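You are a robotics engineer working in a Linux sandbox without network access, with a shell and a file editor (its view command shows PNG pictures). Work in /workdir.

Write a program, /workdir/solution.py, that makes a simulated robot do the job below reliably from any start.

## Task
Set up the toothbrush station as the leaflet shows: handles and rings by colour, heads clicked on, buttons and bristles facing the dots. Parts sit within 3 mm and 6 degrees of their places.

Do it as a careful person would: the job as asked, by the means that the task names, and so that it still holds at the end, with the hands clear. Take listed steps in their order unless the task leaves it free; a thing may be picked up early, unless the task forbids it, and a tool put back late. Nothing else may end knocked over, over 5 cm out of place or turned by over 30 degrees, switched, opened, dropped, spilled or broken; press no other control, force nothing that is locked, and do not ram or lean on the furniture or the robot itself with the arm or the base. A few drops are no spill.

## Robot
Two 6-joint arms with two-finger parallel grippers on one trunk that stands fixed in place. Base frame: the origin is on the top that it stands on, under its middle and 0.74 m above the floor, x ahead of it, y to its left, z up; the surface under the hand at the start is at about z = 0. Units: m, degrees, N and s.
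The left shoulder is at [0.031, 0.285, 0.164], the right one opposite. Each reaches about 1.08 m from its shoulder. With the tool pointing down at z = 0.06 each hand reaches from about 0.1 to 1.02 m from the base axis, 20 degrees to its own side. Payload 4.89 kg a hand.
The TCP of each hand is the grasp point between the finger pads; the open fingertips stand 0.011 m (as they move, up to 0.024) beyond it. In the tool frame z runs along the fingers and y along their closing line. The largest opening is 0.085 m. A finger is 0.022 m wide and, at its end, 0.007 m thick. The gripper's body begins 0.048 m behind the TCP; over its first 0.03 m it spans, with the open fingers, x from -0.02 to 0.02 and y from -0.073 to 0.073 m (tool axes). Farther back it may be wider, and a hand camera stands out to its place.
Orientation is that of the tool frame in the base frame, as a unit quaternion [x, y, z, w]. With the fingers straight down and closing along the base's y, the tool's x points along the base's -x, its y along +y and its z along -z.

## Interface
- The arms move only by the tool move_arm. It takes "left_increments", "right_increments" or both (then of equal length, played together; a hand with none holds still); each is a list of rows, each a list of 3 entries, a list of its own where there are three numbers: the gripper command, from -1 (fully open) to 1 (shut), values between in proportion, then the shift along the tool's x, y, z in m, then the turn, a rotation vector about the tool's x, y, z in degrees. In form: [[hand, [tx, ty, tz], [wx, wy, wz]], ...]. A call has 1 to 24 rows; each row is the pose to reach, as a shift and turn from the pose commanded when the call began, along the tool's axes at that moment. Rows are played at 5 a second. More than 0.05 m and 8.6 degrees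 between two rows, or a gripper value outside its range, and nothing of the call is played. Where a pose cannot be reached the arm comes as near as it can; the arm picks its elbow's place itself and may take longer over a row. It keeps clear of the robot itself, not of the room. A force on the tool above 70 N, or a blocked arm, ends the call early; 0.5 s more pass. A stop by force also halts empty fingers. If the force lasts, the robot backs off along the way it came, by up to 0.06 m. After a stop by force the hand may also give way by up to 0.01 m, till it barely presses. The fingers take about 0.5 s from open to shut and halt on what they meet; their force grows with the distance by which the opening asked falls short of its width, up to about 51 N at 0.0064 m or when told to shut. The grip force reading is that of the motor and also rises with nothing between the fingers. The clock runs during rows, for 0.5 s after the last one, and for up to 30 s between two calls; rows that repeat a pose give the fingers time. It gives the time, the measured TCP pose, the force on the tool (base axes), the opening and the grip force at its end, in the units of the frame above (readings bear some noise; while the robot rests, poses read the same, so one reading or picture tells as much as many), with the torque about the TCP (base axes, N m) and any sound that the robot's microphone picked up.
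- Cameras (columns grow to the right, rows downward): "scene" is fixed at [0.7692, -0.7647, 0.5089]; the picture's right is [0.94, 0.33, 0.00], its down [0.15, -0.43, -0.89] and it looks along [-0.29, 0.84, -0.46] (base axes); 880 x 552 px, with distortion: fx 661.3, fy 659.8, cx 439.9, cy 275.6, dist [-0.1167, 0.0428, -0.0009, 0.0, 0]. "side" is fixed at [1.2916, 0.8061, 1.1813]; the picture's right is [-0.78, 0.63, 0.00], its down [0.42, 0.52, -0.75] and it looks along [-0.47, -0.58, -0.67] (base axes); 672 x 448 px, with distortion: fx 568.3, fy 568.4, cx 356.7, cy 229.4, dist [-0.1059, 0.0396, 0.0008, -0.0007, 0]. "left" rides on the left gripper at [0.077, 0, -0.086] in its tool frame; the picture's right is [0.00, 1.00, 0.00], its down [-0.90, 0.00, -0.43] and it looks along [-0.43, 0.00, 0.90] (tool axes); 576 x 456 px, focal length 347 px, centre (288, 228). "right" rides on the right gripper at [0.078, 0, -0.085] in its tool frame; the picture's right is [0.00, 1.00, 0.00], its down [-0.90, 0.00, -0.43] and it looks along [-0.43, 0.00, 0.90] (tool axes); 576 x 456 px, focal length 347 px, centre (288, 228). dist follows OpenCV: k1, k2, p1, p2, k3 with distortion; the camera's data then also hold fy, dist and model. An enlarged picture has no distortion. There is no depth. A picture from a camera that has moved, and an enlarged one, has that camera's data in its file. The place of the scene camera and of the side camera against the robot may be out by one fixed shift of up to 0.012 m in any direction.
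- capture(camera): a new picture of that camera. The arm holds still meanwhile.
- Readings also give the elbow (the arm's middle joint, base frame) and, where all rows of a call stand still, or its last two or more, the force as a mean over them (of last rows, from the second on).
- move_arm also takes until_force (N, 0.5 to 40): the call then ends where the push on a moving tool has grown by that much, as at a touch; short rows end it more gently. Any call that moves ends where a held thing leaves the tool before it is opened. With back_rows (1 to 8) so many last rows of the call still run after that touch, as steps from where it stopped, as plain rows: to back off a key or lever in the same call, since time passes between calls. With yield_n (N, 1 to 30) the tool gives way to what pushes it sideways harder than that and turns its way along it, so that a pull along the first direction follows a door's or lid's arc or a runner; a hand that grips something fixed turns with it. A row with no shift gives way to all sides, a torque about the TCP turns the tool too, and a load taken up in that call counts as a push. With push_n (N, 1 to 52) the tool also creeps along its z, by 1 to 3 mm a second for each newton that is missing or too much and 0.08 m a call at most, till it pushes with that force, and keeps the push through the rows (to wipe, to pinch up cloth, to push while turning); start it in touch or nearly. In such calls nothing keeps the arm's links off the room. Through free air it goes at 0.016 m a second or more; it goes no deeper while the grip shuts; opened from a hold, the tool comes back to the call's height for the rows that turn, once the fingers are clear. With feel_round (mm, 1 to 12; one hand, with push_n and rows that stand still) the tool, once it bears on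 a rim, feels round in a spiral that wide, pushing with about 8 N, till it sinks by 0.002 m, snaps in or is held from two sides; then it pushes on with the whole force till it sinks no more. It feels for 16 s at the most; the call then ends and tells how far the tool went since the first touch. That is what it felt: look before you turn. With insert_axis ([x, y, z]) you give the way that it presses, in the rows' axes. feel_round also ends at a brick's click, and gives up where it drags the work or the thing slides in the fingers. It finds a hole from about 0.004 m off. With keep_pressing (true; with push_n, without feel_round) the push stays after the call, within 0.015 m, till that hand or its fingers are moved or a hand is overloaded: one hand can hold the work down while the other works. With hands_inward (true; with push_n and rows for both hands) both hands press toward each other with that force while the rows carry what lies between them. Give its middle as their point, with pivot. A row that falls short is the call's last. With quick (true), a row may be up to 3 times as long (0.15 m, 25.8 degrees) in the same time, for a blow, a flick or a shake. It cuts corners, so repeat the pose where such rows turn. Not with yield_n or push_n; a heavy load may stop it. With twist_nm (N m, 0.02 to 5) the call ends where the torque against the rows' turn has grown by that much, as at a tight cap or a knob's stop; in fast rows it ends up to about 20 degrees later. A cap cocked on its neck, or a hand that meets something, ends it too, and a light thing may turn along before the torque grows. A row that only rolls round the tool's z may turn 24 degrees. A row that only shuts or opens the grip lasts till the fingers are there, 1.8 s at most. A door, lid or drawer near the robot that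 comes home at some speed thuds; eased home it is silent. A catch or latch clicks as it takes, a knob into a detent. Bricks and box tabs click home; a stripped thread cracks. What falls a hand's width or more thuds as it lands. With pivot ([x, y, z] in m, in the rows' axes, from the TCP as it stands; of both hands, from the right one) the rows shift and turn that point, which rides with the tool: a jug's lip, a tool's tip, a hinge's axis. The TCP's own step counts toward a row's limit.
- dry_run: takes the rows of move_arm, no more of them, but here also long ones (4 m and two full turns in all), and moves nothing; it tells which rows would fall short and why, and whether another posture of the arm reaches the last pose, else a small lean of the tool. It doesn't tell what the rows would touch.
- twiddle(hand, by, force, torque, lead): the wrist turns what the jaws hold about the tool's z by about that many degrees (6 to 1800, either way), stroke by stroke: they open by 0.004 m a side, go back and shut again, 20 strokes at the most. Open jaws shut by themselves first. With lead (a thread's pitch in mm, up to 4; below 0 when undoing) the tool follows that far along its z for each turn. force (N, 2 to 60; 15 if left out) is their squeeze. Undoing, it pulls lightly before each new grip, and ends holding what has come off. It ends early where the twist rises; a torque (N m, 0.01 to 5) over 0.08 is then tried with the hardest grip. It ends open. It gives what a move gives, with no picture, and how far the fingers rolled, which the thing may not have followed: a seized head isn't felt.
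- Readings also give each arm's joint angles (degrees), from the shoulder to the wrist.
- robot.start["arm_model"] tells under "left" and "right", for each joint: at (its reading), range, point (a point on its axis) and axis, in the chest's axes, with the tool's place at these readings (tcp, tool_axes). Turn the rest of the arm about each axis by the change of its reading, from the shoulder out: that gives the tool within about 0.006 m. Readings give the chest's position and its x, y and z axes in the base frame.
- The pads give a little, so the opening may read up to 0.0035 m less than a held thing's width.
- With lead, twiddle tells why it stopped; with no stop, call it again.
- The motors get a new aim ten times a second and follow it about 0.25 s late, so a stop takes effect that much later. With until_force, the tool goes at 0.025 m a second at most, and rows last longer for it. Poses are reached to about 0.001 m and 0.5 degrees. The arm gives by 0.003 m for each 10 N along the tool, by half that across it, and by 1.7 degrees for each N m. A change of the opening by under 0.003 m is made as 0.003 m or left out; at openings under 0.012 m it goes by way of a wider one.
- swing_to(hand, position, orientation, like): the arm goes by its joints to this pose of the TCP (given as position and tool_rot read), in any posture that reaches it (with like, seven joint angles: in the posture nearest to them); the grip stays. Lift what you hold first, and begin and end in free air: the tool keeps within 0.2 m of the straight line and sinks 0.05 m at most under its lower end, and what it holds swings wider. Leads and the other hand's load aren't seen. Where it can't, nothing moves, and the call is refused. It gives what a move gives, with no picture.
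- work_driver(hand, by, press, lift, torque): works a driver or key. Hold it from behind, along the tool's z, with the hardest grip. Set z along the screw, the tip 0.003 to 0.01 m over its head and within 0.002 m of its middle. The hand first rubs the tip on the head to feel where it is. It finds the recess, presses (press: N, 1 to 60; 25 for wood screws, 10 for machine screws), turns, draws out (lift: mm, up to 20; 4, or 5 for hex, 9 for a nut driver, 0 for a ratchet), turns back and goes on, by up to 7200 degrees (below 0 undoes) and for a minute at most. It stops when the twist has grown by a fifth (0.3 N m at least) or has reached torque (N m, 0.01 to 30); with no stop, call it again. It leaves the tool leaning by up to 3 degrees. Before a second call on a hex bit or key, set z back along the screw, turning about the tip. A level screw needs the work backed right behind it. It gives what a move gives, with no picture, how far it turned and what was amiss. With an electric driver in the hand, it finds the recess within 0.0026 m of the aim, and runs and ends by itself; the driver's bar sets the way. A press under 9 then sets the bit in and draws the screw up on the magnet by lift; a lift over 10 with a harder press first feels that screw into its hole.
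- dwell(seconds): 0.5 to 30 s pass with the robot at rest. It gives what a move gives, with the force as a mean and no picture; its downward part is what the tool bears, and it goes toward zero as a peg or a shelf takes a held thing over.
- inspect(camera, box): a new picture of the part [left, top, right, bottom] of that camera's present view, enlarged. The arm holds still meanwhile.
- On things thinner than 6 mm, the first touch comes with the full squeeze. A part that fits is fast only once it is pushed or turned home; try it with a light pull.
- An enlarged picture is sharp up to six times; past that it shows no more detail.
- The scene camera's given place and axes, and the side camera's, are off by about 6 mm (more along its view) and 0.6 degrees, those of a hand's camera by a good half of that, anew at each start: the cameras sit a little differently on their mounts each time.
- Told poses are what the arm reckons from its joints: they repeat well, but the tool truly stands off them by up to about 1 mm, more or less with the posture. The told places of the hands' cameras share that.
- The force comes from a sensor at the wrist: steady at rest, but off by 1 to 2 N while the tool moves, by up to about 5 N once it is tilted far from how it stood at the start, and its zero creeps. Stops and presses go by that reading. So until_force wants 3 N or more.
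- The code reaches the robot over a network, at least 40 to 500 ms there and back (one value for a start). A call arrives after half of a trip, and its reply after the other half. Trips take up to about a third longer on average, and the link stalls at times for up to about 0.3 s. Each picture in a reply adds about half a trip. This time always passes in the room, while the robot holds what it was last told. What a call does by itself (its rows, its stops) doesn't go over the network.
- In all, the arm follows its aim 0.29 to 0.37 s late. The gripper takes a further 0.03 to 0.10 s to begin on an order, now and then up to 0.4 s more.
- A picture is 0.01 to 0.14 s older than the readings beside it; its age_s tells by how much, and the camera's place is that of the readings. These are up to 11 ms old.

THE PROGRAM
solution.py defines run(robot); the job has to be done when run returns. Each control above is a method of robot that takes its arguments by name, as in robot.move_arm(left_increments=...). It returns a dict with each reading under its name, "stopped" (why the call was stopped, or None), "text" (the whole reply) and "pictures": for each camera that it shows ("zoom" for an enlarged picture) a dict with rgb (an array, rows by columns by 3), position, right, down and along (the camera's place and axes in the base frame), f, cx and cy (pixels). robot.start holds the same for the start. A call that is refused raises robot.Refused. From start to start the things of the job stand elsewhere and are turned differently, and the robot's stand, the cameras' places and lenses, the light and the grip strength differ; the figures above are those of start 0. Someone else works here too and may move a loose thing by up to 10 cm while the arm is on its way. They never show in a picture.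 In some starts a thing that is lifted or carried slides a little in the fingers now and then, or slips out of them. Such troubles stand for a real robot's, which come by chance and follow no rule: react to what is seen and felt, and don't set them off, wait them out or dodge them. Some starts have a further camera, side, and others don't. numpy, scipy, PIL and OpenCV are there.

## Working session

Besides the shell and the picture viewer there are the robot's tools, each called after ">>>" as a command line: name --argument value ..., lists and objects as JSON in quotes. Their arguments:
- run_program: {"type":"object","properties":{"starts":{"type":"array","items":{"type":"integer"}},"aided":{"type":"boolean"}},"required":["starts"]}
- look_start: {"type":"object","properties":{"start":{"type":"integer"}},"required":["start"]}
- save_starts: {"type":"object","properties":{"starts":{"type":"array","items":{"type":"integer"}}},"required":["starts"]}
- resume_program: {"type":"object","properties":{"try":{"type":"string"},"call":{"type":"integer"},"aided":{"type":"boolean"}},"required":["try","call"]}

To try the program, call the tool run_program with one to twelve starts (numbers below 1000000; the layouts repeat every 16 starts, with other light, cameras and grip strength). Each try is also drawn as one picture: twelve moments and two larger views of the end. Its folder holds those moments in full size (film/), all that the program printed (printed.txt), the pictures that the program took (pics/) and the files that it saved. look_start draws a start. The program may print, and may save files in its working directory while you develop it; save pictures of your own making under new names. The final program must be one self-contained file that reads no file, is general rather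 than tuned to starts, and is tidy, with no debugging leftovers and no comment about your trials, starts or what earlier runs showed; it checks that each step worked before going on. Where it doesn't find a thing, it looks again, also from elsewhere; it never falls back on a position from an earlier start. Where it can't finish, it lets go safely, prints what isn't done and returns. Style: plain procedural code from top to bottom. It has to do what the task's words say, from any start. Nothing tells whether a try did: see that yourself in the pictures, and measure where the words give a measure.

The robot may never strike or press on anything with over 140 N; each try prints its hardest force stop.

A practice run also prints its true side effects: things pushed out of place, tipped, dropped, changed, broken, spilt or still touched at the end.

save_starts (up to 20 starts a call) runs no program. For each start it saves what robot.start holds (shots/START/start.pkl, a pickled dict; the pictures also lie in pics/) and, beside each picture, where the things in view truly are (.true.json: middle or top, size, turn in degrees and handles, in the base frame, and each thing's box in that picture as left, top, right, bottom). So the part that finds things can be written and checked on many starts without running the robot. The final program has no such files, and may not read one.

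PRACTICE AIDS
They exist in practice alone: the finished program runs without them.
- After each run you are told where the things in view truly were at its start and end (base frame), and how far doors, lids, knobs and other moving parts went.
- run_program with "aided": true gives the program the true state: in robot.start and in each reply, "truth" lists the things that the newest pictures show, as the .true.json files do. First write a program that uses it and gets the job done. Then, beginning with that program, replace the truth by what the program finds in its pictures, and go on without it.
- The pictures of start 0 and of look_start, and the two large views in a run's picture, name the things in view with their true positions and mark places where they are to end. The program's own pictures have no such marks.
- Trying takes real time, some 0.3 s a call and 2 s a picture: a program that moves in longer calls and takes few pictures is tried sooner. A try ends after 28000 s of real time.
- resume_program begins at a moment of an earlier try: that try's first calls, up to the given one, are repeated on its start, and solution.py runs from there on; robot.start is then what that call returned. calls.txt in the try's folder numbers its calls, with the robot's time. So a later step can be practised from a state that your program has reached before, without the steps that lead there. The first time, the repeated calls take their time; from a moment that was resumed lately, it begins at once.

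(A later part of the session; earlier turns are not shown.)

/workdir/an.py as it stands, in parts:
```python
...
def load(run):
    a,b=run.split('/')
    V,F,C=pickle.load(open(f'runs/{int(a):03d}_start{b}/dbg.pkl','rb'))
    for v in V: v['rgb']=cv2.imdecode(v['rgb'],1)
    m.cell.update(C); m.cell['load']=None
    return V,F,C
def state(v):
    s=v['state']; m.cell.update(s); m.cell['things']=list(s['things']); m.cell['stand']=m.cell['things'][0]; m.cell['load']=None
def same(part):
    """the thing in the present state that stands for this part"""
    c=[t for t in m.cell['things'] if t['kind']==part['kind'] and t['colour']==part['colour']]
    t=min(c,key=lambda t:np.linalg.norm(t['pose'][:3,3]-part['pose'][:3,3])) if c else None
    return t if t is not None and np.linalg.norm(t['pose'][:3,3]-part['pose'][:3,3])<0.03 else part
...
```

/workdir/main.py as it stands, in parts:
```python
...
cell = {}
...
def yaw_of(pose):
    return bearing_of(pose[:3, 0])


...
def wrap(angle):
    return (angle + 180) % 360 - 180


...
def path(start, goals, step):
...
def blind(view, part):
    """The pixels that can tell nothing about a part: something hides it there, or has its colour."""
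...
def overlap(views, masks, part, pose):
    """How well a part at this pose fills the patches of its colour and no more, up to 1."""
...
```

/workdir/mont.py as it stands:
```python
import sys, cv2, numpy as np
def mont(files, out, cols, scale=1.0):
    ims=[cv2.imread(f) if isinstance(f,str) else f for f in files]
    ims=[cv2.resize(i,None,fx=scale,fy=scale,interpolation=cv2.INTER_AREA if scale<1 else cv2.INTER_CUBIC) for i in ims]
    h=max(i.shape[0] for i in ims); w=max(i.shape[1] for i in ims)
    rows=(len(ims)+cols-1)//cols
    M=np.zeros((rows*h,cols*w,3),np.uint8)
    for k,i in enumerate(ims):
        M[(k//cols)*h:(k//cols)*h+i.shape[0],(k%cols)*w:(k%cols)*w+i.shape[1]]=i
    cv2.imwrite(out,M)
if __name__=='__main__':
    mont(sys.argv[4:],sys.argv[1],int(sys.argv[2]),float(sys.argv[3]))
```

```bash
cd /workdir && cat > /tmp/seg.sh <<'E'
# usage: seg.sh run from to : compact log
sed -n "$2,$3p" /workdir/runs/$1/dbg.txt | grep -v "^> choose_grip\|^> stand_from\|^< stand_from\|^> sees_\|^> button\|^> choose_turn\|lean 0 roll.*w85" | grep -v "explain.*err \[ *-\?[01]\.[0-9]* *-\?[01]\.[0-9]* *-\?[01]\.[0-9]* *\] dyaw.* tilt 0$" | sed 's/stopped in row [0-9]* (right hand): //; s/the force on the tool changed by as much as was asked.*/TOUCH/' | cut -c1-${4:-215}
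E
bash /tmp/seg.sh 013_start15 415 480; echo ......; bash /tmp/seg.sh 013_start15 612 860
```

```text
  t534 [395.3 -24.4  61.7] lean 0 roll -56 sw 35 F[0.2, 0.7, 0.3] w34.1  
  best#126 pick v[50] ring pink q=0.92 [395.8 -24.9 14.0] yaw -89.2 tilt 0.0 d=[0.6 0.9 0. ] r=[0. 0. 0.] | err [-0.2  0.1  0. ] dyaw -90.2 tilt 0 [0.92]
  t536 [395.7 -25.1  62.1] lean 0 roll -56 sw 35 F[0.2, 0.7, 0.6] w34.1  
  t539 [396.1 -25.   40.3] lean 0 roll -56 sw 35 F[0.3, 0.2, -0.2] w34.1 {'until_force': 6} 
  t540 [396.1 -25.   40.4] lean 0 roll -56 sw 35 F[0.5, 0.1, 0.0] w18.9  
  t543 [396.  -24.9  80.1] lean 0 roll -56 sw 35 F[0.0, 0.5, -0.1] w18.9  
  best#127 check_hold v[51] ring pink q=0.90 [396.2 -24.7 53.2] yaw -89.2 tilt 1.5 d=[-0.4  0.4 -0.2] r=[0.  1.5 0. ] | err [-0.7  0.2 -0.8] dyaw -90.2 tilt 1 [0.9]
  fit#128 check_hold v[51] ring pink q=0.90 [396.3 -25.0 53.4] yaw -89.2 tilt 0.1 d=[-0.2  0.4 -0. ] r=[-0. -0. -0.] | err [-0.7  0.  -0.6] dyaw -90.2 tilt 1
> fit_on 1 cpu 13
< choose_turn -90
!! FAIL play it slipped out of the fingers
  t546 [ 445.4 -112.6  119.6] lean 0 roll -68 sw 23 F[0.4, 0.7, 0.5] w0.0  ['the held thing left the tool; the commanded pose is now the']
!! LET GO it slipped out of the fingers
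> let_go cpu 13
  t548 [ 445.5 -112.7  119.6] lean 0 roll -68 sw 23 F[0.3, 1.0, 0.5] w30.1  
  t550 [ 445.2 -112.9  280.2] lean 0 roll -68 sw 23 F[0.4, 0.6, -0.3] w30.1  
> do_step ring 1 1 cpu 13
> survey 180 cpu 13
> finish_ring 1 cpu 15
  fit#143 sees_handle v[57] handle pink q=0.94 [535.2 -136.8 24.0] yaw 0.7 tilt 0.2 d=[0.  0.2 0. ] r=[-0.  0. -0.] | err [-1.5  0.2 -0.5] dyaw -1.3 tilt 0
< sees_handle True
< finish_ring False
> look_closer cpu 15
< look_closer 
> pick cpu 15
< choose_grip [0.0 -0.0 25.9] yaw -0.0 tilt 180.0
  t596 [428.6 -84.9  56.5] lean 0 roll -109 sw 27 F[0.2, 0.3, 0.3] w34.4  
  best#146 pick v[60] ring pink q=0.95 [430.2 -85.1 8.0] yaw -44.3 tilt 0.0 d=[1.3 0.4 0. ] r=[0. 0. 0.] | err [ 0.2 -0.1  0. ] dyaw -110.3 tilt 0 [0.95]
  t598 [430.7 -85.   56.7] lean 0 roll -109 sw 26 F[0.2, 0.7, 0.2] w34.4  
  t600 [430.5 -85.2  33.9] lean 0 roll -109 sw 27 F[0.0, 0.4, 0.4] w34.4 {'until_force': 6} 
  t602 [430.5 -85.2  33.8] lean 0 roll -109 sw 27 F[0.2, 0.5, 0.6] w17.7  
  t604 [430.4 -85.1  74.2] lean 0 roll -109 sw 27 F[0.2, 0.4, 0.1] w17.7  
  best#147 check_hold v[61] ring pink q=0.97 [430.2 -84.8 48.3] yaw -44.3 tilt 1.1 d=[-0.6  0.5  0.2] r=[-0.   1.1 -0. ] | err [ 0.3  0.2 -0.7] dyaw -113.3 tilt 0 [0.97]
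  fit#148 check_hold v[61] ring pink q=0.96 [430.2 -84.7 48.1] yaw -44.3 tilt 0.0 d=[-0.6  0.5  0. ] r=[-0. -0. -0.] | err [ 0.2  0.3 -0.9] dyaw -113.3 tilt 0
> fit_on 1 cpu 15
< choose_turn -90
  t608 [ 459.9 -138.8  113.8] lean 0 roll -72 sw 19 F[0.2, 0.7, 0.5] w17.7  
  t612 [ 535.3 -137.9  215.4] lean 0 roll -74 sw 17 F[0.3, 0.6, 0.1] w17.7  
  best#149 check_hold v[62] ring pink q=0.95 [535.3 -137.3 189.8] yaw -89.2 tilt 1.4 d=[ 0.1 -0.   0.3] r=[ 0.   1.3 -0. ] | err [-0.7 -0.4 -0.2] dyaw -113.2 tilt 0 [0.95]
  fit#150 check_hold v[62] ring pink q=0.93 [535.3 -137.2 189.5] yaw -89.2 tilt 0.2 d=[-0. -0.  0.] r=[ 0.  0. -0.] | err [-0.7 -0.2 -0.5] dyaw -113.2 tilt 0
  fit#151 sees_handle v[62] handle pink q=1.00 [535.5 -137.1 24.0] yaw 0.7 tilt 0.3 d=[ 0.3 -0.3  0. ] r=[ 0.  0. -0.] | err [-1.2 -0.1 -0.5] dyaw -1.3 tilt 0
< sees_handle True
......
  t754 [559.7  94.   86.2] lean 0 roll -146 sw 35 F[-0.2, 0.4, 0.7] w30.1 {'until_force': 6} 
  t755 [559.7  94.   86.2] lean 0 roll -146 sw 35 F[-0.5, 0.3, 0.7] w10.9  
  t758 [559.6  93.9 126.5] lean 0 roll -146 sw 35 F[-0.1, 0.2, 0.4] w10.9  
  best#203 check_hold v[75] head white q=0.86 [559.4 93.9 47.8] yaw 0.7 tilt 0.8 d=[-0.4  0.6  0.1] r=[0.1 0.8 0. ] | err [-0.  -0.1 -0.7] dyaw -0.3 tilt 0 [0.86, 0.57, 0.58]
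  fit#206 check_hold v[75] head white q=0.65 [560.4 93.8 47.7] yaw 0.7 tilt 0.1 d=[0.5 0.6 0. ] r=[-0.  0.  0.] | err [ 0.3 -0.1 -0.8] dyaw -0.3 tilt 0
> fit_on 2 cpu 18
< choose_turn 0
  t763 [459.9 -78.4 185.8] lean 1 roll -155 sw 26 F[-0.2, 0.3, 0.1] w10.9  
!! FAIL play it slipped out of the fingers
  t765 [460.  -78.4 275. ] lean 1 roll -155 sw 26 F[-0.2, 0.1, 0.2] w0.0  ['heard: thud', 'the held thing left the tool; the commanded pose is now the']
!! LET GO it slipped out of the fingers
> let_go cpu 19
  t767 [460.1 -78.4 275. ] lean 1 roll -155 sw 26 F[-0.4, 0.1, 0.0] w30.1  
  t769 [459.9 -78.6 314.6] lean 1 roll -155 sw 26 F[0.1, 0.2, 0.4] w30.1  
> do_step head 2 1 cpu 19
> survey 180 cpu 19
  t775 [460.3 123.7 329.5] lean 0 roll 35 sw 42 F[0.1, 0.1, 0.0] w84.9  
  t776 [460.3 131.  329.6] lean 0 roll 42 sw 43 F[0.5, -0.2, -0.7] w84.9  
  t779 [461.2  11.6 329.7] lean 0 roll 33 sw 34 F[-0.2, 0.7, 0.3] w84.9  
  t782 [ 463.  -108.7  330.3] lean 0 roll 22 sw 22 F[0.0, 1.0, 0.5] w84.9  
  t784 [ 464.  -228.7  329.8] lean 0 roll 7 sw 8 F[0.4, 0.3, 0.3] w84.9  
  t787 [ 463.2 -328.9  329.5] lean 0 roll -22 sw -6 F[0.0, 0.7, 0.3] w84.9  
  explain v76 head white n=1045 score=0.72 [456.4 -87.6 17.3] yaw -127.8 tilt 91.3 | err [-2.9  1.4  3.5] dyaw 21.2 tilt 92
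> finish_head 2 cpu 20
  t795 [573.4 -73.3 340.1] lean 0 roll -159 sw 22 F[-0.3, 0.3, -0.2] w84.9  
  best#213 sees_head v[81] head white q=0.00 [535.2 -77.0 157.0] yaw 0.7 tilt 0.0 d=[-0.  0.  0.] r=[0. 0. 0.] | err [  0.2 -60.   -0.5] dyaw 0.7 tilt 1 [0.0, 0.0, 0.0, 0.0, 0.0, 0.0]
  t802 [570.2 -63.5 339.6] lean 0 roll 22 sw 22 F[0.2, 0.3, -0.3] w84.9  
  t807 [567.3 -54.7 339.6] lean 0 roll 173 sw 23 F[0.2, 0.2, 0.3] w84.9  
  best#219 sees_head v[82] head white q=0.08 [534.6 -75.2 156.8] yaw -2.6 tilt 0.6 d=[-0.5  1.8 -0.2] r=[-0.5 -0.3 -3.4] | err [ -0.6 -58.   -0.7] dyaw -2.6 tilt 1 [0.08, 0.0, 0.0, 0.04, 0.06, 0.07]
  t814 [568.9 -77.6 340.3] lean 0 roll -10 sw 21 F[-0.1, 0.6, 0.2] w84.9  
  t818 [570.1 -93.1 340.3] lean 0 roll -131 sw 20 F[0.6, 0.5, -0.2] w84.9  
  best#225 sees_head v[83] head white q=0.00 [535.2 -77.0 157.0] yaw 0.7 tilt 0.0 d=[-0.  0.  0.] r=[0. 0. 0.] | err [  0.2 -60.   -0.5] dyaw 0.7 tilt 1 [0.0, 0.0, 0.0, 0.0, 0.0, 0.0]
< sees_head False
< finish_head False
> pick cpu 21
< choose_grip [0.0 -0.0 78.0] yaw -0.0 tilt 180.0
  t822 [457.6 167.4 125. ] lean 0 roll -137 sw 45 F[0.1, 0.3, 0.2] w30.4  
  best#231 pick v[84] head white q=0.62 [458.8 168.1 8.0] yaw 1.2 tilt 0.0 d=[0.6 0.2 0. ] r=[ 0.   0.  -0.5] | err [-0.2  0.1 -0.5] dyaw 0.2 tilt 0 [0.62, 0.51, 0.5, 0.51, 0.44, 0.44, 0.52, 0.43, 0.46, 0.49, 0.49, 
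  t825 [458.3 167.9 124.9] lean 0 roll -136 sw 45 F[0.1, 0.3, -0.1] w30.4  
  t828 [458.4 168.   86.5] lean 0 roll -136 sw 45 F[0.4, 0.2, 0.5] w30.4 {'until_force': 6} 
  t829 [459.3 168.4  86.6] lean 0 roll -136 sw 45 F[0.2, 0.0, 0.3] w30.4  
  t831 [458.5 168.1  86.2] lean 0 roll -136 sw 45 F[0.2, 0.2, 0.2] w30.4  
  t833 [458.6 168.1  86.2] lean 0 roll -136 sw 45 F[0.0, 0.3, 0.5] w10.9  
  t835 [458.6 167.9 126.6] lean 0 roll -136 sw 45 F[-0.2, 0.4, 0.5] w10.9  
  best#244 check_hold v[85] head white q=0.84 [458.6 168.1 47.8] yaw 1.2 tilt 3.0 d=[-0.5  0.6  0.2] r=[0.1 3.1 0. ] | err [ 1.6  0.2 -0.8] dyaw 0.2 tilt 0 [0.77, 0.84, 0.58]
  fit#246 check_hold v[85] head white q=0.86 [458.7 168.1 47.7] yaw 1.2 tilt 0.1 d=[-0.4  0.6 -0. ] r=[-0. -0.  0.] | err [-0.4  0.2 -0.8] dyaw 0.2 tilt 0
> fit_on 2 cpu 21
< choose_turn 0
  t841 [460.4 -78.6 186.4] lean 0 roll -155 sw 26 F[-0.2, 0.6, 0.1] w10.9  
  t844 [535.1 -77.2 279.6] lean 0 roll -158 sw 23 F[-0.4, 0.2, 0.5] w10.9  
  best#247 check_hold v[86] head white q=0.88 [535.0 -77.4 200.1] yaw 0.9 tilt 0.2 d=[-0.4  0.  -0.9] r=[0.3 0.3 0. ] | err [-1.   0.7 -1.4] dyaw 0.9 tilt 0 [0.88, 0.86, 0.85]
  fit#250 check_hold v[86] head white q=0.88 [535.4 -77.5 200.9] yaw 0.9 tilt 0.4 d=[ 0.  -0.1 -0. ] r=[ 0. -0. -0.] | err [-0.7  0.8 -0.5] dyaw 0.9 tilt 0
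  fit#251 sees_handle v[86] ringed yellow q=0.95 [534.7 -76.4 24.0] yaw 0.8 tilt 0.3 d=[0.1 0.4 0. ] r=[ 0. -0. -0.] | err [-1.1  0.5 -0.5] dyaw -0.2 tilt 0
< sees_handle True
> goes_on cpu 22
  t847 [535.4 -77.3 258.4] lean 0 roll -158 sw 23 F[0.2, -0.1, 0.7] w10.9 {'until_force': 5} 
  t850 [535.9 -77.  247.9] lean 0 roll -158 sw 23 F[-0.1, 0.3, 0.2] w10.9 {'until_force': 4} ['TOUCH
  t851 [536.1 -76.9 247.9] lean 0 roll -158 sw 23 F[-0.2, 0.4, 4.6] w10.9  
  t853 [535.7 -76.8 247.2] lean 0 roll -158 sw 23 F[-0.3, 0.7, 10.1] w10.9  
  t854 [535.6 -77.  243. ] lean 0 roll -158 sw 23 F[-0.3, 0.4, 6.6] w10.9  
  t856 [535.7 -76.9 241.7] lean 0 roll -158 sw 23 F[-0.1, 0.3, 11.0] w10.9  
  t858 [536.5 -76.5 241.2] lean 0 roll -158 sw 23 F[-0.8, 0.5, 15.9] w10.9  
  t859 [535.6 -76.9 241.1] lean 0 roll -158 sw 23 F[-0.5, 0.8, 0.5] w10.9  
  t861 [535.8 -76.7 241. ] lean 0 roll -158 sw 23 F[-0.6, 0.7, 7.0] w10.9  
  t862 [536.  -76.7 241. ] lean 0 roll -158 sw 23 F[-1.2, 0.4, 13.7] w10.9  
  t864 [536.1 -76.8 240.6] lean 0 roll -158 sw 23 F[-0.9, 0.7, 18.6] w10.9  
  t865 [536.7 -76.8 239.4] lean 1 roll -158 sw 23 F[-1.4, 0.4, 23.3] w10.9  
  t867 [537.3 -76.9 239.2] lean 0 roll -158 sw 23 F[-1.7, 0.3, 27.9] w10.9  
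  t868 [536.6 -76.3 235.2] lean 0 roll -158 sw 23 F[-1.5, 0.0, 28.0] w10.9  ['heard: snap']
  t870 [535.4 -76.9 235.6] lean 0 roll -158 sw 23 F[0.1, 1.0, 0.9] w10.9  
< goes_on True
  t871 [535.3 -77.1 235.2] lean 0 roll -158 sw 23 F[-0.1, 0.1, 0.2] w29.5  
  t873 [535.2 -77.4 280.7] lean 0 roll -158 sw 23 F[0.2, 0.4, -0.4] w29.5  
> finish_head 2 cpu 22
  best#252 sees_head v[87] head white q=0.70 [535.3 -76.5 155.0] yaw 1.3 tilt 0.2 d=[ 0.1  0.2 -2. ] r=[-0.2  0.   0.5] | err [-1.7  0.6 -2.5] dyaw 0.3 tilt 0 [0.7, 0.65, 0.57, 0.45, 0.44, 0.42]
< sees_head True
< finish_head True
> do_step head 1 0 cpu 23
> pick cpu 23
< choose_grip [0.0 -0.0 78.0] yaw -0.0 tilt 180.0
  t879 [558.  168.4 126.2] lean 0 roll -143 sw 40 F[-0.3, 0.2, -0.1] w30.1  
  best#258 pick v[88] head white q=0.64 [559.1 168.8 8.0] yaw 1.3 tilt 0.0 d=[1.1 0.1 0. ] r=[ 0.   0.  -1.9] | err [ 0.1 -0.2 -0.5] dyaw 0.3 tilt 0 [0.64, 0.51, 0.51, 0.5, 0.46, 0.51, 0.45, 0.45, 0.46, 0.52, 0.52, 
  t882 [558.7 168.8 126.3] lean 0 roll -142 sw 40 F[-0.4, 0.7, 0.3] w30.1  
  t884 [558.9 169.   86.1] lean 0 roll -142 sw 40 F[-0.2, -0.2, 0.8] w30.1 {'until_force': 6} 
  t886 [559.  168.9  86.3] lean 0 roll -142 sw 40 F[-0.1, 0.0, 0.6] w10.9  
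  t888 [558.8 168.7 126.5] lean 0 roll -142 sw 40 F[0.4, 0.2, -0.3] w10.9  
  best#270 check_hold v[89] head white q=0.85 [558.8 169.1 48.2] yaw 1.3 tilt 0.8 d=[-0.4  0.6  0.5] r=[0.3 0.9 0. ] | err [ 0.4  0.  -0.3] dyaw 0.3 tilt 0 [0.85, 0.61, 0.6]
  fit#273 check_hold v[89] head white q=0.66 [559.5 169.0 47.7] yaw 1.3 tilt 0.2 d=[0.2 0.5 0. ] r=[0. 0. 0.] | err [ 0.5  0.2 -0.8] dyaw 0.3 tilt 0
> fit_on 1 cpu 23
< choose_turn 0
  t896 [ 460.4 -138.7  185.9] lean 1 roll -161 sw 19 F[-0.2, 0.2, 0.1] w10.9  
  t899 [ 535.7 -137.4  278.5] lean 1 roll -164 sw 17 F[0.5, 0.1, 0.3] w10.9  
  best#274 check_hold v[90] head white q=0.84 [537.0 -137.5 200.8] yaw 0.9 tilt 1.0 d=[ 0.1 -0.   0.4] r=[ 0.   1.1 -0. ] | err [0.7 0.6 0.3] dyaw 0.9 tilt 1 [0.84, 0.84, 0.87]
  fit#277 check_hold v[90] head white q=0.83 [537.0 -137.5 200.4] yaw 0.9 tilt 0.2 d=[ 0.  -0.1  0. ] r=[-0. -0.  0.] | err [-0.2  0.6 -0.1] dyaw 0.9 tilt 1
  fit#278 sees_handle v[90] ringed pink q=0.98 [535.4 -136.5 24.0] yaw 0.7 tilt 0.3 d=[0.2 0.2 0. ] r=[ 0. -0. -0.] | err [-1.2  0.4 -0.5] dyaw -1.3 tilt 0
< sees_handle True
> goes_on cpu 25
  t902 [ 535.6 -137.   257.5] lean 1 roll -164 sw 17 F[-0.4, 1.1, 0.5] w10.9 {'until_force': 5} 
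  t904 [ 534.6 -137.7  257.5] lean 1 roll -164 sw 17 F[0.1, 0.8, 0.4] w10.9  
  t905 [ 535.5 -136.9  257.3] lean 1 roll -164 sw 17 F[-0.2, 0.6, 0.2] w10.9  
  t908 [ 536.  -136.9  247.6] lean 1 roll -164 sw 17 F[0.3, 0.6, -0.2] w10.9 {'until_force': 4} ['TOUCH
  t909 [ 535.7 -137.1  247.6] lean 1 roll -164 sw 17 F[-0.2, 0.5, 4.4] w10.9  
  t911 [ 535.9 -136.6  246.9] lean 1 roll -164 sw 17 F[-0.4, 0.5, 9.6] w10.9  
  t912 [ 535.6 -136.9  242.3] lean 1 roll -164 sw 17 F[-0.5, 0.4, 6.6] w10.9  
  t914 [ 536.  -136.8  241.5] lean 1 roll -164 sw 17 F[-0.5, 0.4, 10.8] w10.9  
  t916 [ 536.3 -136.8  240.4] lean 1 roll -164 sw 17 F[-0.5, 0.3, 17.0] w10.9  
  t917 [ 535.3 -137.1  240.5] lean 1 roll -164 sw 17 F[0.4, 1.1, 2.9] w10.9  
  t918 [ 535.5 -137.   240.5] lean 1 roll -164 sw 17 F[0.0, 1.3, 7.0] w10.9  
  t920 [ 536.2 -136.7  240.4] lean 1 roll -164 sw 17 F[-0.5, 0.8, 13.7] w10.9  
  t921 [ 536.1 -137.   240. ] lean 1 roll -164 sw 17 F[-0.3, 1.1, 19.6] w10.9  
  t923 [ 536.1 -136.7  239.2] lean 1 roll -164 sw 17 F[-0.6, 0.4, 25.6] w10.9  
  t924 [ 536.2 -136.7  235.3] lean 1 roll -164 sw 17 F[-1.2, 0.0, 21.6] w10.9  ['heard: snap']
  t926 [ 535.5 -137.1  235.1] lean 1 roll -164 sw 17 F[-0.1, -0.2, 0.7] w10.9  
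< goes_on True
  t928 [ 535.5 -137.1  235. ] lean 1 roll -163 sw 17 F[0.1, -0.1, 0.7] w29.5  
  t929 [ 535.6 -137.1  280.3] lean 1 roll -163 sw 17 F[0.0, 0.2, -0.1] w29.5  
> finish_head 1 cpu 25
  best#279 sees_head v[91] head white q=0.72 [536.2 -136.7 156.1] yaw 1.1 tilt 0.2 d=[ 0.1  0.1 -0.9] r=[-0.1 -0.1  0.4] | err [-0.9  0.4 -1.4] dyaw 1.1 tilt 1 [0.72, 0.7, 0.68, 0.37, 0.41, 0.38]
  best#285 sees_head v[92] head white q=0.76 [534.9 -137.7 153.7] yaw 3.5 tilt 0.5 d=[-1.2 -0.9 -3.3] r=[-0.  -0.5  2.7] | err [-2.4 -0.6 -3.8] dyaw 3.5 tilt 1 [0.76, 0.69, 0.67, 0.4, 0.41, 0.4]
< sees_head True
< finish_head True
> do_step head 0 0 cpu 25
> look_closer cpu 25
  explain v94 head white n=18136 score=0.79 [457.3 -87.0 15.7] yaw -128.1 tilt 91.7 | err [-2.   2.1  1.6] dyaw 20.9 tilt 92
< look_closer 
> pick cpu 26
< choose_grip [24.5 -0.0 10.0] yaw -50.9 tilt 90.0
  t968 [445.7 -91.3  79.7] lean 15 roll 160 sw 32 F[-0.1, 0.4, 1.5] w30.1  
  best#293 pick v[95] head white q=0.80 [457.2 -87.8 15.8] yaw 147.2 tilt 91.8 d=[-0.  -0.4  0.7] r=[-0.3  0.  -0. ] | err [-2.7  1.8  1.6] dyaw -63.8 tilt 92 [0.8]
  t971 [446.  -91.9  79.2] lean 15 roll 160 sw 32 F[-0.3, 0.7, 1.4] w30.1  
  t974 [445.6 -92.2  39.3] lean 15 roll 160 sw 32 F[0.2, 0.9, 1.4] w30.1 {'until_force': 6} 
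  t975 [445.6 -92.2  39.6] lean 15 roll 161 sw 32 F[0.6, -0.1, 2.1] w13.6  
  t977 [445.4 -92.3  79.2] lean 15 roll 161 sw 32 F[0.0, 0.4, 0.8] w13.6  
  best#294 check_hold v[96] head white q=0.92 [457.0 -88.7 53.6] yaw 146.9 tilt 91.8 d=[-1.6  0.6  1.2] r=[-0.1  0.1  0. ] | err [-2.9  0.9  0.3] dyaw -69.1 tilt 92 [0.92, 0.93, 0.19]
  fit#297 check_hold v[96] head white q=0.67 [457.5 -87.6 55.6] yaw 147.4 tilt 91.9 d=[0.5 0.4 0. ] r=[ 0. -0.  0.] | err [-2.4  1.9  2.3] dyaw -68.6 tilt 92
> set_down cpu 26
  t984 [440.3  12.9  86.4] lean 3 roll -3 sw 37 F[0.3, 0.6, 0.6] w13.6  
  t987 [438.2 -15.9  86.3] lean 0 roll -58 sw 33 F[0.3, 0.4, 0.8] w13.6  
  t990 [438.4 -15.7  54.4] lean 0 roll -58 sw 33 F[0.2, -0.2, 1.1] w13.6 {'until_force': 5} 
  t991 [438.9 -16.7  54.5] lean 0 roll -58 sw 33 F[0.0, 0.1, 0.9] w13.6  
!! FAIL play it slipped out of the fingers
  t992 [438.9 -16.7  54.5] lean 0 roll -58 sw 33 F[0.1, 0.3, 0.9] w0.0  ['the held thing left the tool; the commanded pose is now the']
!! LET GO it slipped out of the fingers
> let_go cpu 26
  t994 [438.9 -16.7  54.5] lean 0 roll -58 sw 33 F[0.0, 0.0, 1.0] w30.1  
  t996 [438.4 -16.9 279.7] lean 0 roll -58 sw 33 F[0.8, 0.4, 0.3] w30.1  
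> do_step head 0 1 cpu 26
> survey 180 cpu 26
  explain v100 head white n=1016 score=0.70 [441.1 -27.6 17.1] yaw -90.2 tilt 89.2 | err [-0.9 -0.2  3.6] dyaw 179.8 tilt 86
> finish_head 0 cpu 27
  best#300 sees_head v[102] head white q=0.00 [536.5 -194.8 157.0] yaw 0.7 tilt 0.0 d=[-0.  0.  0.] r=[ 0.  0. -0.] | err [ -0.5 -57.8  -0.5] dyaw 0.7 tilt 1 [0.0, 0.0, 0.0, 0.0, 0.0, 0.0]
  best#306 sees_head v[103] head white q=0.00 [536.5 -194.8 157.0] yaw 0.7 tilt 0.0 d=[-0.  0.  0.] r=[ 0.  0. -0.] | err [ -0.5 -57.8  -0.5] dyaw 0.7 tilt 1 [0.0, 0.0, 0.0, 0.0, 0.0, 0.0]
  best#312 sees_head v[104] head white q=0.00 [536.5 -194.8 157.0] yaw 0.7 tilt 0.0 d=[-0.  0.  0.] r=[ 0.  0. -0.] | err [ -0.5 -57.8  -0.5] dyaw 0.7 tilt 1 [0.0, 0.0, 0.0, 0.0, 0.0, 0.0]
< sees_head False
< finish_head False
> look_closer cpu 28
  explain v105 head white n=18404 score=0.83 [440.8 -28.7 15.4] yaw -90.1 tilt 86.0 | err [-1.5 -1.4  4.1] dyaw 179.9 tilt 86
< look_closer 
> pick cpu 28
< choose_grip [17.3 -0.0 27.3] yaw -0.0 tilt 135.0
  t1062 [440.9  -2.6  74.7] lean 41 roll -37 sw 46 F[0.4, -1.7, 2.1] w30.4  
  best#321 pick v[107] head white q=1.00 [441.6 -28.3 15.4] yaw -89.6 tilt 86.0 d=[0.  0.8 0.4] r=[-0.1 -0.  -0. ] | err [-0.6 -1.   4.1] dyaw -179.6 tilt 86 [1.0]
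  t1064 [441.6  -2.3  74.5] lean 41 roll -37 sw 45 F[0.2, -1.6, 2.0] w30.4  
  t1067 [440.6  -2.8  34.9] lean 41 roll -37 sw 46 F[0.8, -1.8, 1.8] w30.4 {'until_force': 6} 
  t1068 [441.8  -2.2  34.9] lean 41 roll -37 sw 45 F[0.6, -1.5, 2.2] w30.4  
  t1070 [441.7  -2.2  34.9] lean 41 roll -37 sw 45 F[0.4, -1.5, 2.3] w14.9  
  t1072 [441.8  -2.2  74.3] lean 41 roll -37 sw 45 F[0.1, -1.7, 2.1] w14.9  
  best#322 check_hold v[108] head white q=0.90 [441.8 -28.7 52.2] yaw -84.8 tilt 84.4 d=[-2.7  0.5 -0.1] r=[0.5 1.7 0. ] | err [-0.5 -1.5  1.9] dyaw -174.8 tilt 86 [0.9, 0.87, 0.86]
  fit#325 check_hold v[108] head white q=0.85 [441.4 -28.6 53.5] yaw -82.5 tilt 86.1 d=[-1.3  0.1  0. ] r=[ 0. -0.  0.] | err [-0.5 -1.3  2.1] dyaw -172.5 tilt 86
> set_down cpu 28
  t1078 [438.4  -5.6  78.7] lean 45 roll -69 sw 16 F[-1.2, 2.6, -0.2] w14.9  
  t1080 [438.5  -5.6  45.9] lean 45 roll -69 sw 16 F[-1.2, 2.5, -0.5] w14.9 {'until_force': 5} 
  t1083 [438.8  -5.7  35.2] lean 45 roll -69 sw 16 F[-0.9, 2.8, 0.4] w14.9 {'until_force': 4} ['TOUCH
  t1084 [438.8  -5.7  35.2] lean 45 roll -69 sw 16 F[-0.9, 2.4, 0.1] w29.5  
  t1087 [437.9  -5.1 280.3] lean 45 roll -68 sw 16 F[-1.5, 2.8, -0.4] w29.5  
> look_closer cpu 29
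  t1093 [436.4  63.  280. ] lean 4 roll 114 sw 38 F[-0.4, 0.4, -0.2] w85.3  
< look_closer 
> pick cpu 29
< choose_grip [0.0 -0.0 78.0] yaw -0.0 tilt 180.0
  t1110 [438.5   7.3 280.1] lean 0 roll 114 sw 35 F[-0.5, 0.5, 0.1] w29.5  
  t1112 [438.   11.6 125.3] lean 0 roll 129 sw 35 F[-0.2, -0.1, 0.6] w29.5  
  best#328 pick v[111] head white q=0.63 [438.2 11.5 8.0] yaw 86.3 tilt 0.0 d=[ 0.  -0.2  0. ] r=[ 0.   0.  -0.3] | err [-0.7 -0.5 -0.5] dyaw -0.7 tilt 0 [0.63, 0.53, 0.52, 0.51, 0.45, 0.45, 0.45, 0.43, 0.44, 0.47, 
  t1115 [438.   11.5 125.4] lean 0 roll 129 sw 35 F[-0.7, 0.2, 0.8] w29.5  
  t1118 [438.2  11.6  85.9] lean 0 roll 129 sw 35 F[-0.6, 0.1, 0.3] w29.5 {'until_force': 6} 
  t1119 [438.3  11.6  86.1] lean 0 roll 129 sw 35 F[-0.5, 0.1, 0.4] w11.2  
  t1121 [438.   11.2 126.2] lean 0 roll 129 sw 35 F[-0.2, 0.6, 0.1] w11.2  
  best#340 check_hold v[112] head white q=0.82 [437.9 11.4 47.8] yaw 86.3 tilt 0.5 d=[ 0.3  0.7 -0. ] r=[-0.   0.4 -0. ] | err [-1.1 -0.3 -0.7] dyaw -0.7 tilt 0 [0.82, 0.73, 0.54]
  fit#343 check_hold v[112] head white q=0.70 [437.9 11.4 47.8] yaw 86.3 tilt 0.2 d=[0.3 0.7 0. ] r=[ 0. -0.  0.] | err [-1.1 -0.5 -0.7] dyaw -0.7 tilt 0
> fit_on 0 cpu 30
< choose_turn 0
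  t1128 [ 415.4 -120.2  125.6] lean 0 roll -57 sw 23 F[0.0, 0.9, 0.7] w11.2  
  t1132 [ 460.9 -196.5  125.8] lean 1 roll -168 sw 12 F[0.2, 0.7, 0.3] w11.2  
  t1136 [ 536.3 -195.5  279.5] lean 1 roll -170 sw 10 F[0.4, 0.4, 0.6] w11.2  
  best#346 check_hold v[113] head white q=0.90 [536.3 -194.8 198.2] yaw 0.6 tilt 1.2 d=[-1.2 -0.  -3. ] r=[ 0.1 -1.1 -0. ] | err [-1.5  0.1 -3.3] dyaw -0.4 tilt 1 [0.86, 0.86, 0.9]
  fit#347 check_hold v[113] head white q=0.87 [537.5 -194.8 201.2] yaw 0.6 tilt 0.1 d=[ 0.  -0.1  0. ] r=[-0.  0. -0.] | err [ 0.4  0.2 -0.3] dyaw -0.4 tilt 1
  fit#348 sees_handle v[113] ringed teal q=0.98 [537.0 -194.6 24.0] yaw 0.8 tilt 0.1 d=[0.7 0.2 0. ] r=[ 0. -0. -0.] | err [ 0.1  0.4 -0.5] dyaw 1.8 tilt 0
< sees_handle True
> goes_on cpu 30
  t1140 [ 536.9 -195.2  258.4] lean 1 roll -170 sw 10 F[0.0, 0.1, 0.7] w11.2 {'until_force': 5} 
  t1141 [ 536.9 -195.1  258.5] lean 1 roll -170 sw 10 F[-0.2, 0.2, 0.5] w11.2  
  t1142 [ 536.  -195.9  258.1] lean 1 roll -170 sw 10 F[-0.3, 0.5, 0.4] w11.2  
```

View /workdir/runs/013_start15/film.png

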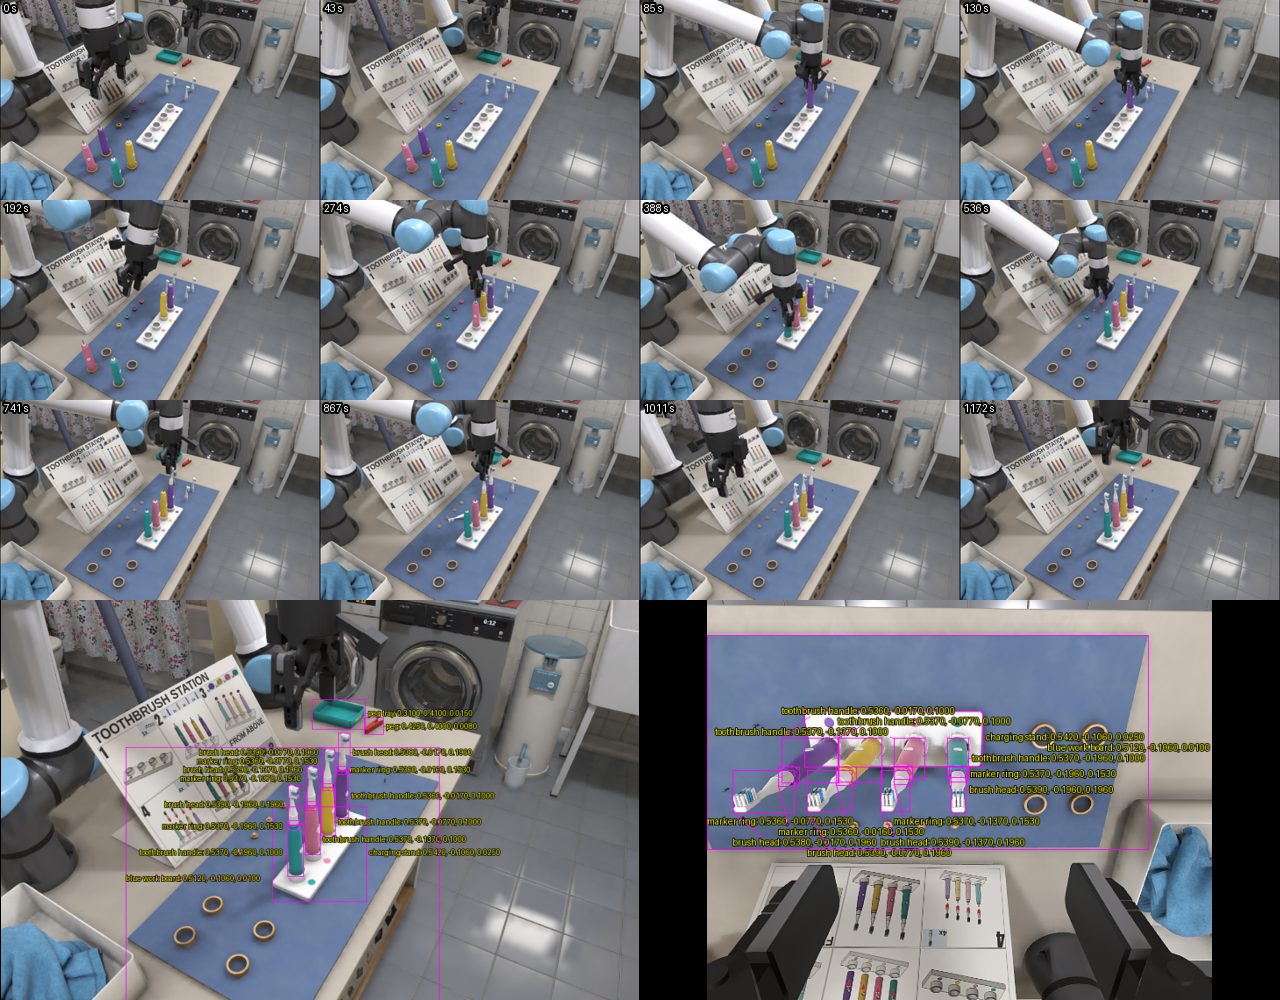

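```bash
cd /workdir && for s in 4 6 10 20; do echo "== $s"; grep -n -B4 -A1 "FAIL play" runs/013_start$s/dbg.txt | grep -v "choose_turn" | cut -c1-175; grep "explain.* tilt [1-9][0-9]*$" runs/013_start$s/dbg.txt | cut -c1-150 | head -6; done; cat > /tmp/t4.py <<'E'
import sys,time; sys.path.insert(0,'/workdir')
from an import *
for s in (1,2,4,6,9,15,20):
    V,F,C=load('13/%d'%s); out=[]
    by={}
    for f in F:
        if f[0]=='sees_head': by.setdefault(f[1][0],[]).append(f)
    for vid,fs in by.items():
        v=V[vid]; state(v); f=max(fs,key=lambda f:f[8]); p=same(f[2])
        out.append('v%d s%d q%.2f ov%.2f y%.1f'%(vid,p['seat'],f[8],m.overlap([v],[m.blind(v,p)],p,f[7]),m.wrap(m.yaw_of(f[7])-m.yaw_of(m.cell['stand']['pose']))))
    print(s,' | '.join(out))
E
python3 /tmp/t4.py
```

```text
== 4
169-  fit#72 check_hold v[26] handle pink q=0.85 [427.7 -340.6 48.0] yaw 16.1 tilt 0.0 d=[0.4 0.2 0. ] r=[ 0. -0. -0.] | err [ 0.7 -0.6  0.5] dyaw 55.1 tilt 0
170-> fit_on 1 cpu 8
173:!! FAIL play it slipped out of the fingers
174-  t193 [ 442.4 -183.7  157.5] lean 8 roll 19 sw 10 F[-0.2, 0.5, -0.8] w0.0  ['stopped in row 23 (right hand): the held thing left the tool; the commanded pose is now th']
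  explain v28 handle pink n=2560 score=0.93 [434.6 -190.2 20.8] yaw 158.9 tilt 89.8 | err [ 1.2 -0.9  0. ] dyaw -0.1 tilt 90
  explain v33 handle pink n=25375 score=0.97 [433.8 -190.2 20.6] yaw 159.3 tilt 90.0 | err [ 0.5 -0.8 -0.4] dyaw 0.3 tilt 90
== 6
60-  fit#31 check_hold v[14] handle purple q=0.59 [432.6 -292.7 48.6] yaw -89.7 tilt 0.1 d=[0.3 0.9 0. ] r=[-0. -0. -0.] | err [ 0.7 -0.6  0.1] dyaw -144.7 tilt 1
61-> fit_on 3 cpu 5
64:!! FAIL play it slipped out of the fingers
65-  t63 [ 441.8 -155.2  155.1] lean 0 roll -75 sw 18 F[0.4, 0.3, 0.1] w0.0  ['stopped in row 8 (right hand): the held thing left the tool; the commanded pose is now the']
--
232-  fit#106 check_hold v[35] handle pink q=0.89 [430.8 -367.3 48.3] yaw 45.6 tilt 0.2 d=[ 0.7  0.2 -0. ] r=[-0. -0. -0.] | err [-0.3 -0.1  0.8] dyaw 85.6 tilt 0
233-> fit_on 1 cpu 12
236:!! FAIL play it slipped out of the fingers
237-  t237 [ 449.4 -191.6  157.2] lean 6 roll -10 sw 10 F[0.5, 0.6, -0.4] w0.0  ['stopped in row 23 (right hand): the held thing left the tool; the commanded pose is now th']
  explain v37 handle pink n=2880 score=0.91 [439.0 -243.7 20.6] yaw 4.5 tilt 90.1 | err [ 1.3  0.3 -0.5] dyaw -0.5 tilt 90
  explain v41 handle pink n=25512 score=0.98 [437.3 -244.0 20.7] yaw 4.8 tilt 90.0 | err [-0.5  0.1 -0.3] dyaw -0.2 tilt 90
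== 10
133-  fit#55 check_hold v[21] handle yellow q=0.85 [552.9 -265.6 47.8] yaw -87.1 tilt 0.1 d=[-0.6  0.3  0. ] r=[ 0. -0. -0.] | err [-0.2  1.4 -0.7] dyaw -90.1 tilt 0
134-> fit_on 2 cpu 7
137:!! FAIL play it slipped out of the fingers
138-  t149 [457.2 -26.5 155. ] lean 0 roll -62 sw 31 F[0.7, -1.4, 0.3] w10.9  
--
307-  fit#132 check_hold v[45] handle pink q=0.59 [446.3 -346.9 47.9] yaw 17.8 tilt 0.1 d=[-0.4  0.5  0. ] r=[ 0. -0. -0.] | err [-0.7 -0.  -0.6] dyaw 54.8 tilt 1
308-> fit_on 1 cpu 14
311:!! FAIL play it slipped out of the fingers
312-  t362 [ 455.5 -227.   157.2] lean 8 roll 50 sw 6 F[0.9, -1.1, -0.1] w0.0  ['stopped in row 17 (right hand): the held thing left the tool; the commanded pose is now th']
  explain v22 handle yellow n=2757 score=0.84 [462.5 -61.3 21.1] yaw 85.9 tilt 90.7 | err [ 0.4 -0.1 -0.8] dyaw -0.1 tilt 90
  explain v27 handle yellow n=25656 score=0.95 [462.5 -61.5 20.9] yaw 85.8 tilt 90.1 | err [ 0.1 -0.3 -0.2] dyaw -0.2 tilt 90
  explain v31 handle yellow n=25622 score=0.97 [451.2 -71.7 20.8] yaw 92.7 tilt 90.0 | err [-0.3 -0.3 -0.3] dyaw -0.3 tilt 90
  explain v48 handle pink n=2521 score=0.92 [478.0 -213.8 21.7] yaw 114.7 tilt 89.7 | err [-0.6  0.5  1.1] dyaw 179.7 tilt 90
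  explain v52 handle pink n=26308 score=0.97 [478.3 -213.8 20.5] yaw -65.6 tilt 90.0 | err [-0.4  0.5 -0.6] dyaw -0.6 tilt 90
  explain v55 handle pink n=26638 score=0.96 [438.7 -192.6 20.4] yaw -87.5 tilt 90.0 | err [-0.5 -0.2 -0.6] dyaw -179.5 tilt 90
== 20
236-  fit#92 check_hold v[33] handle teal q=0.76 [537.1 -339.6 47.5] yaw -88.7 tilt 0.0 d=[0.1 0.4 0. ] r=[-0. -0. -0.] | err [ 0.1 -0.5 -0. ] dyaw -114.7 tilt 0
237-> fit_on 0 cpu 9
240:!! FAIL play it slipped out of the fingers
241-  t261 [ 480.9 -213.1  175.7] lean 0 roll -81 sw 10 F[0.6, -0.2, -0.2] w0.0  ['stopped in row 9 (right hand): the held thing left the tool; the commanded pose is now the']
--
524-> fit_on 3 cpu 17
527-  t492 [447.1  38.3 125.5] lean 1 roll -144 sw 37 F[0.7, -0.1, -0.3] w10.9  
528:!! FAIL play it slipped out of the fingers
529-  t495 [446.6  37.5 283. ] lean 1 roll -144 sw 37 F[0.3, -0.2, -0.2] w0.0  ['heard: thud', 'stopped in row 9 (right hand): the held thing left the tool; the commanded pose
1 v63 s3 q0.74 ov0.69 y0.4 | v67 s2 q0.70 ov0.65 y0.5 | v71 s1 q0.65 ov0.66 y0.4 | v75 s0 q0.76 ov0.72 y-0.4
2 v67 s3 q0.75 ov0.68 y0.4 | v71 s2 q0.78 ov0.63 y1.0 | v75 s1 q0.82 ov0.66 y0.4 | v79 s0 q0.69 ov0.69 y-0.7
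4 v74 s3 q0.66 ov0.72 y1.3 | v78 s2 q0.80 ov0.69 y0.1 | v82 s1 q0.80 ov0.69 y-0.2 | v87 s0 q0.78 ov0.67 y-0.6
6 v85 s3 q0.70 ov0.74 y0.6 | v89 s2 q0.71 ov0.71 y0.6 | v93 s1 q0.84 ov0.68 y-0.3 | v98 s0 q0.81 ov0.65 y-0.0
9 v63 s3 q0.72 ov0.68 y0.4 | v67 s2 q0.75 ov0.68 y0.2 | v71 s1 q0.86 ov0.69 y-0.8 | v75 s0 q0.78 ov0.68 y-1.1
15 v73 s3 q0.74 ov0.68 y-0.2 | v81 s2 q0.00 ov0.00 y0.0 | v82 s2 q0.08 ov0.05 y-3.4 | v83 s2 q0.00 ov-0.00 y0.0 | v87 s2 q0.70 ov0.61 y0.5 | v91 s1 q0.72 ov0.31 y0.4 | v92 s1 q0.76 ov0.85 y2.7 | v102 s0 q0.00 ov0.00 y0.0 | v103 s0 q0.00 ov0.00 y0.0 | v104 s0 q0.00 ov0.00 y0.0 | v114 s0 q0.74 ov0.71 y-0.5
20 v74 s3 q0.14 ov0.00 y6.3 | v75 s3 q0.00 ov0.00 y0.0 | v76 s3 q0.00 ov0.00 y0.0 | v82 s3 q0.83 ov0.73 y2.3 | v86 s2 q0.85 ov0.72 y-0.7 | v90 s1 q0.84 ov0.69 y-0.7 | v95 s0 q0.78 ov0.70 y-0.3
```

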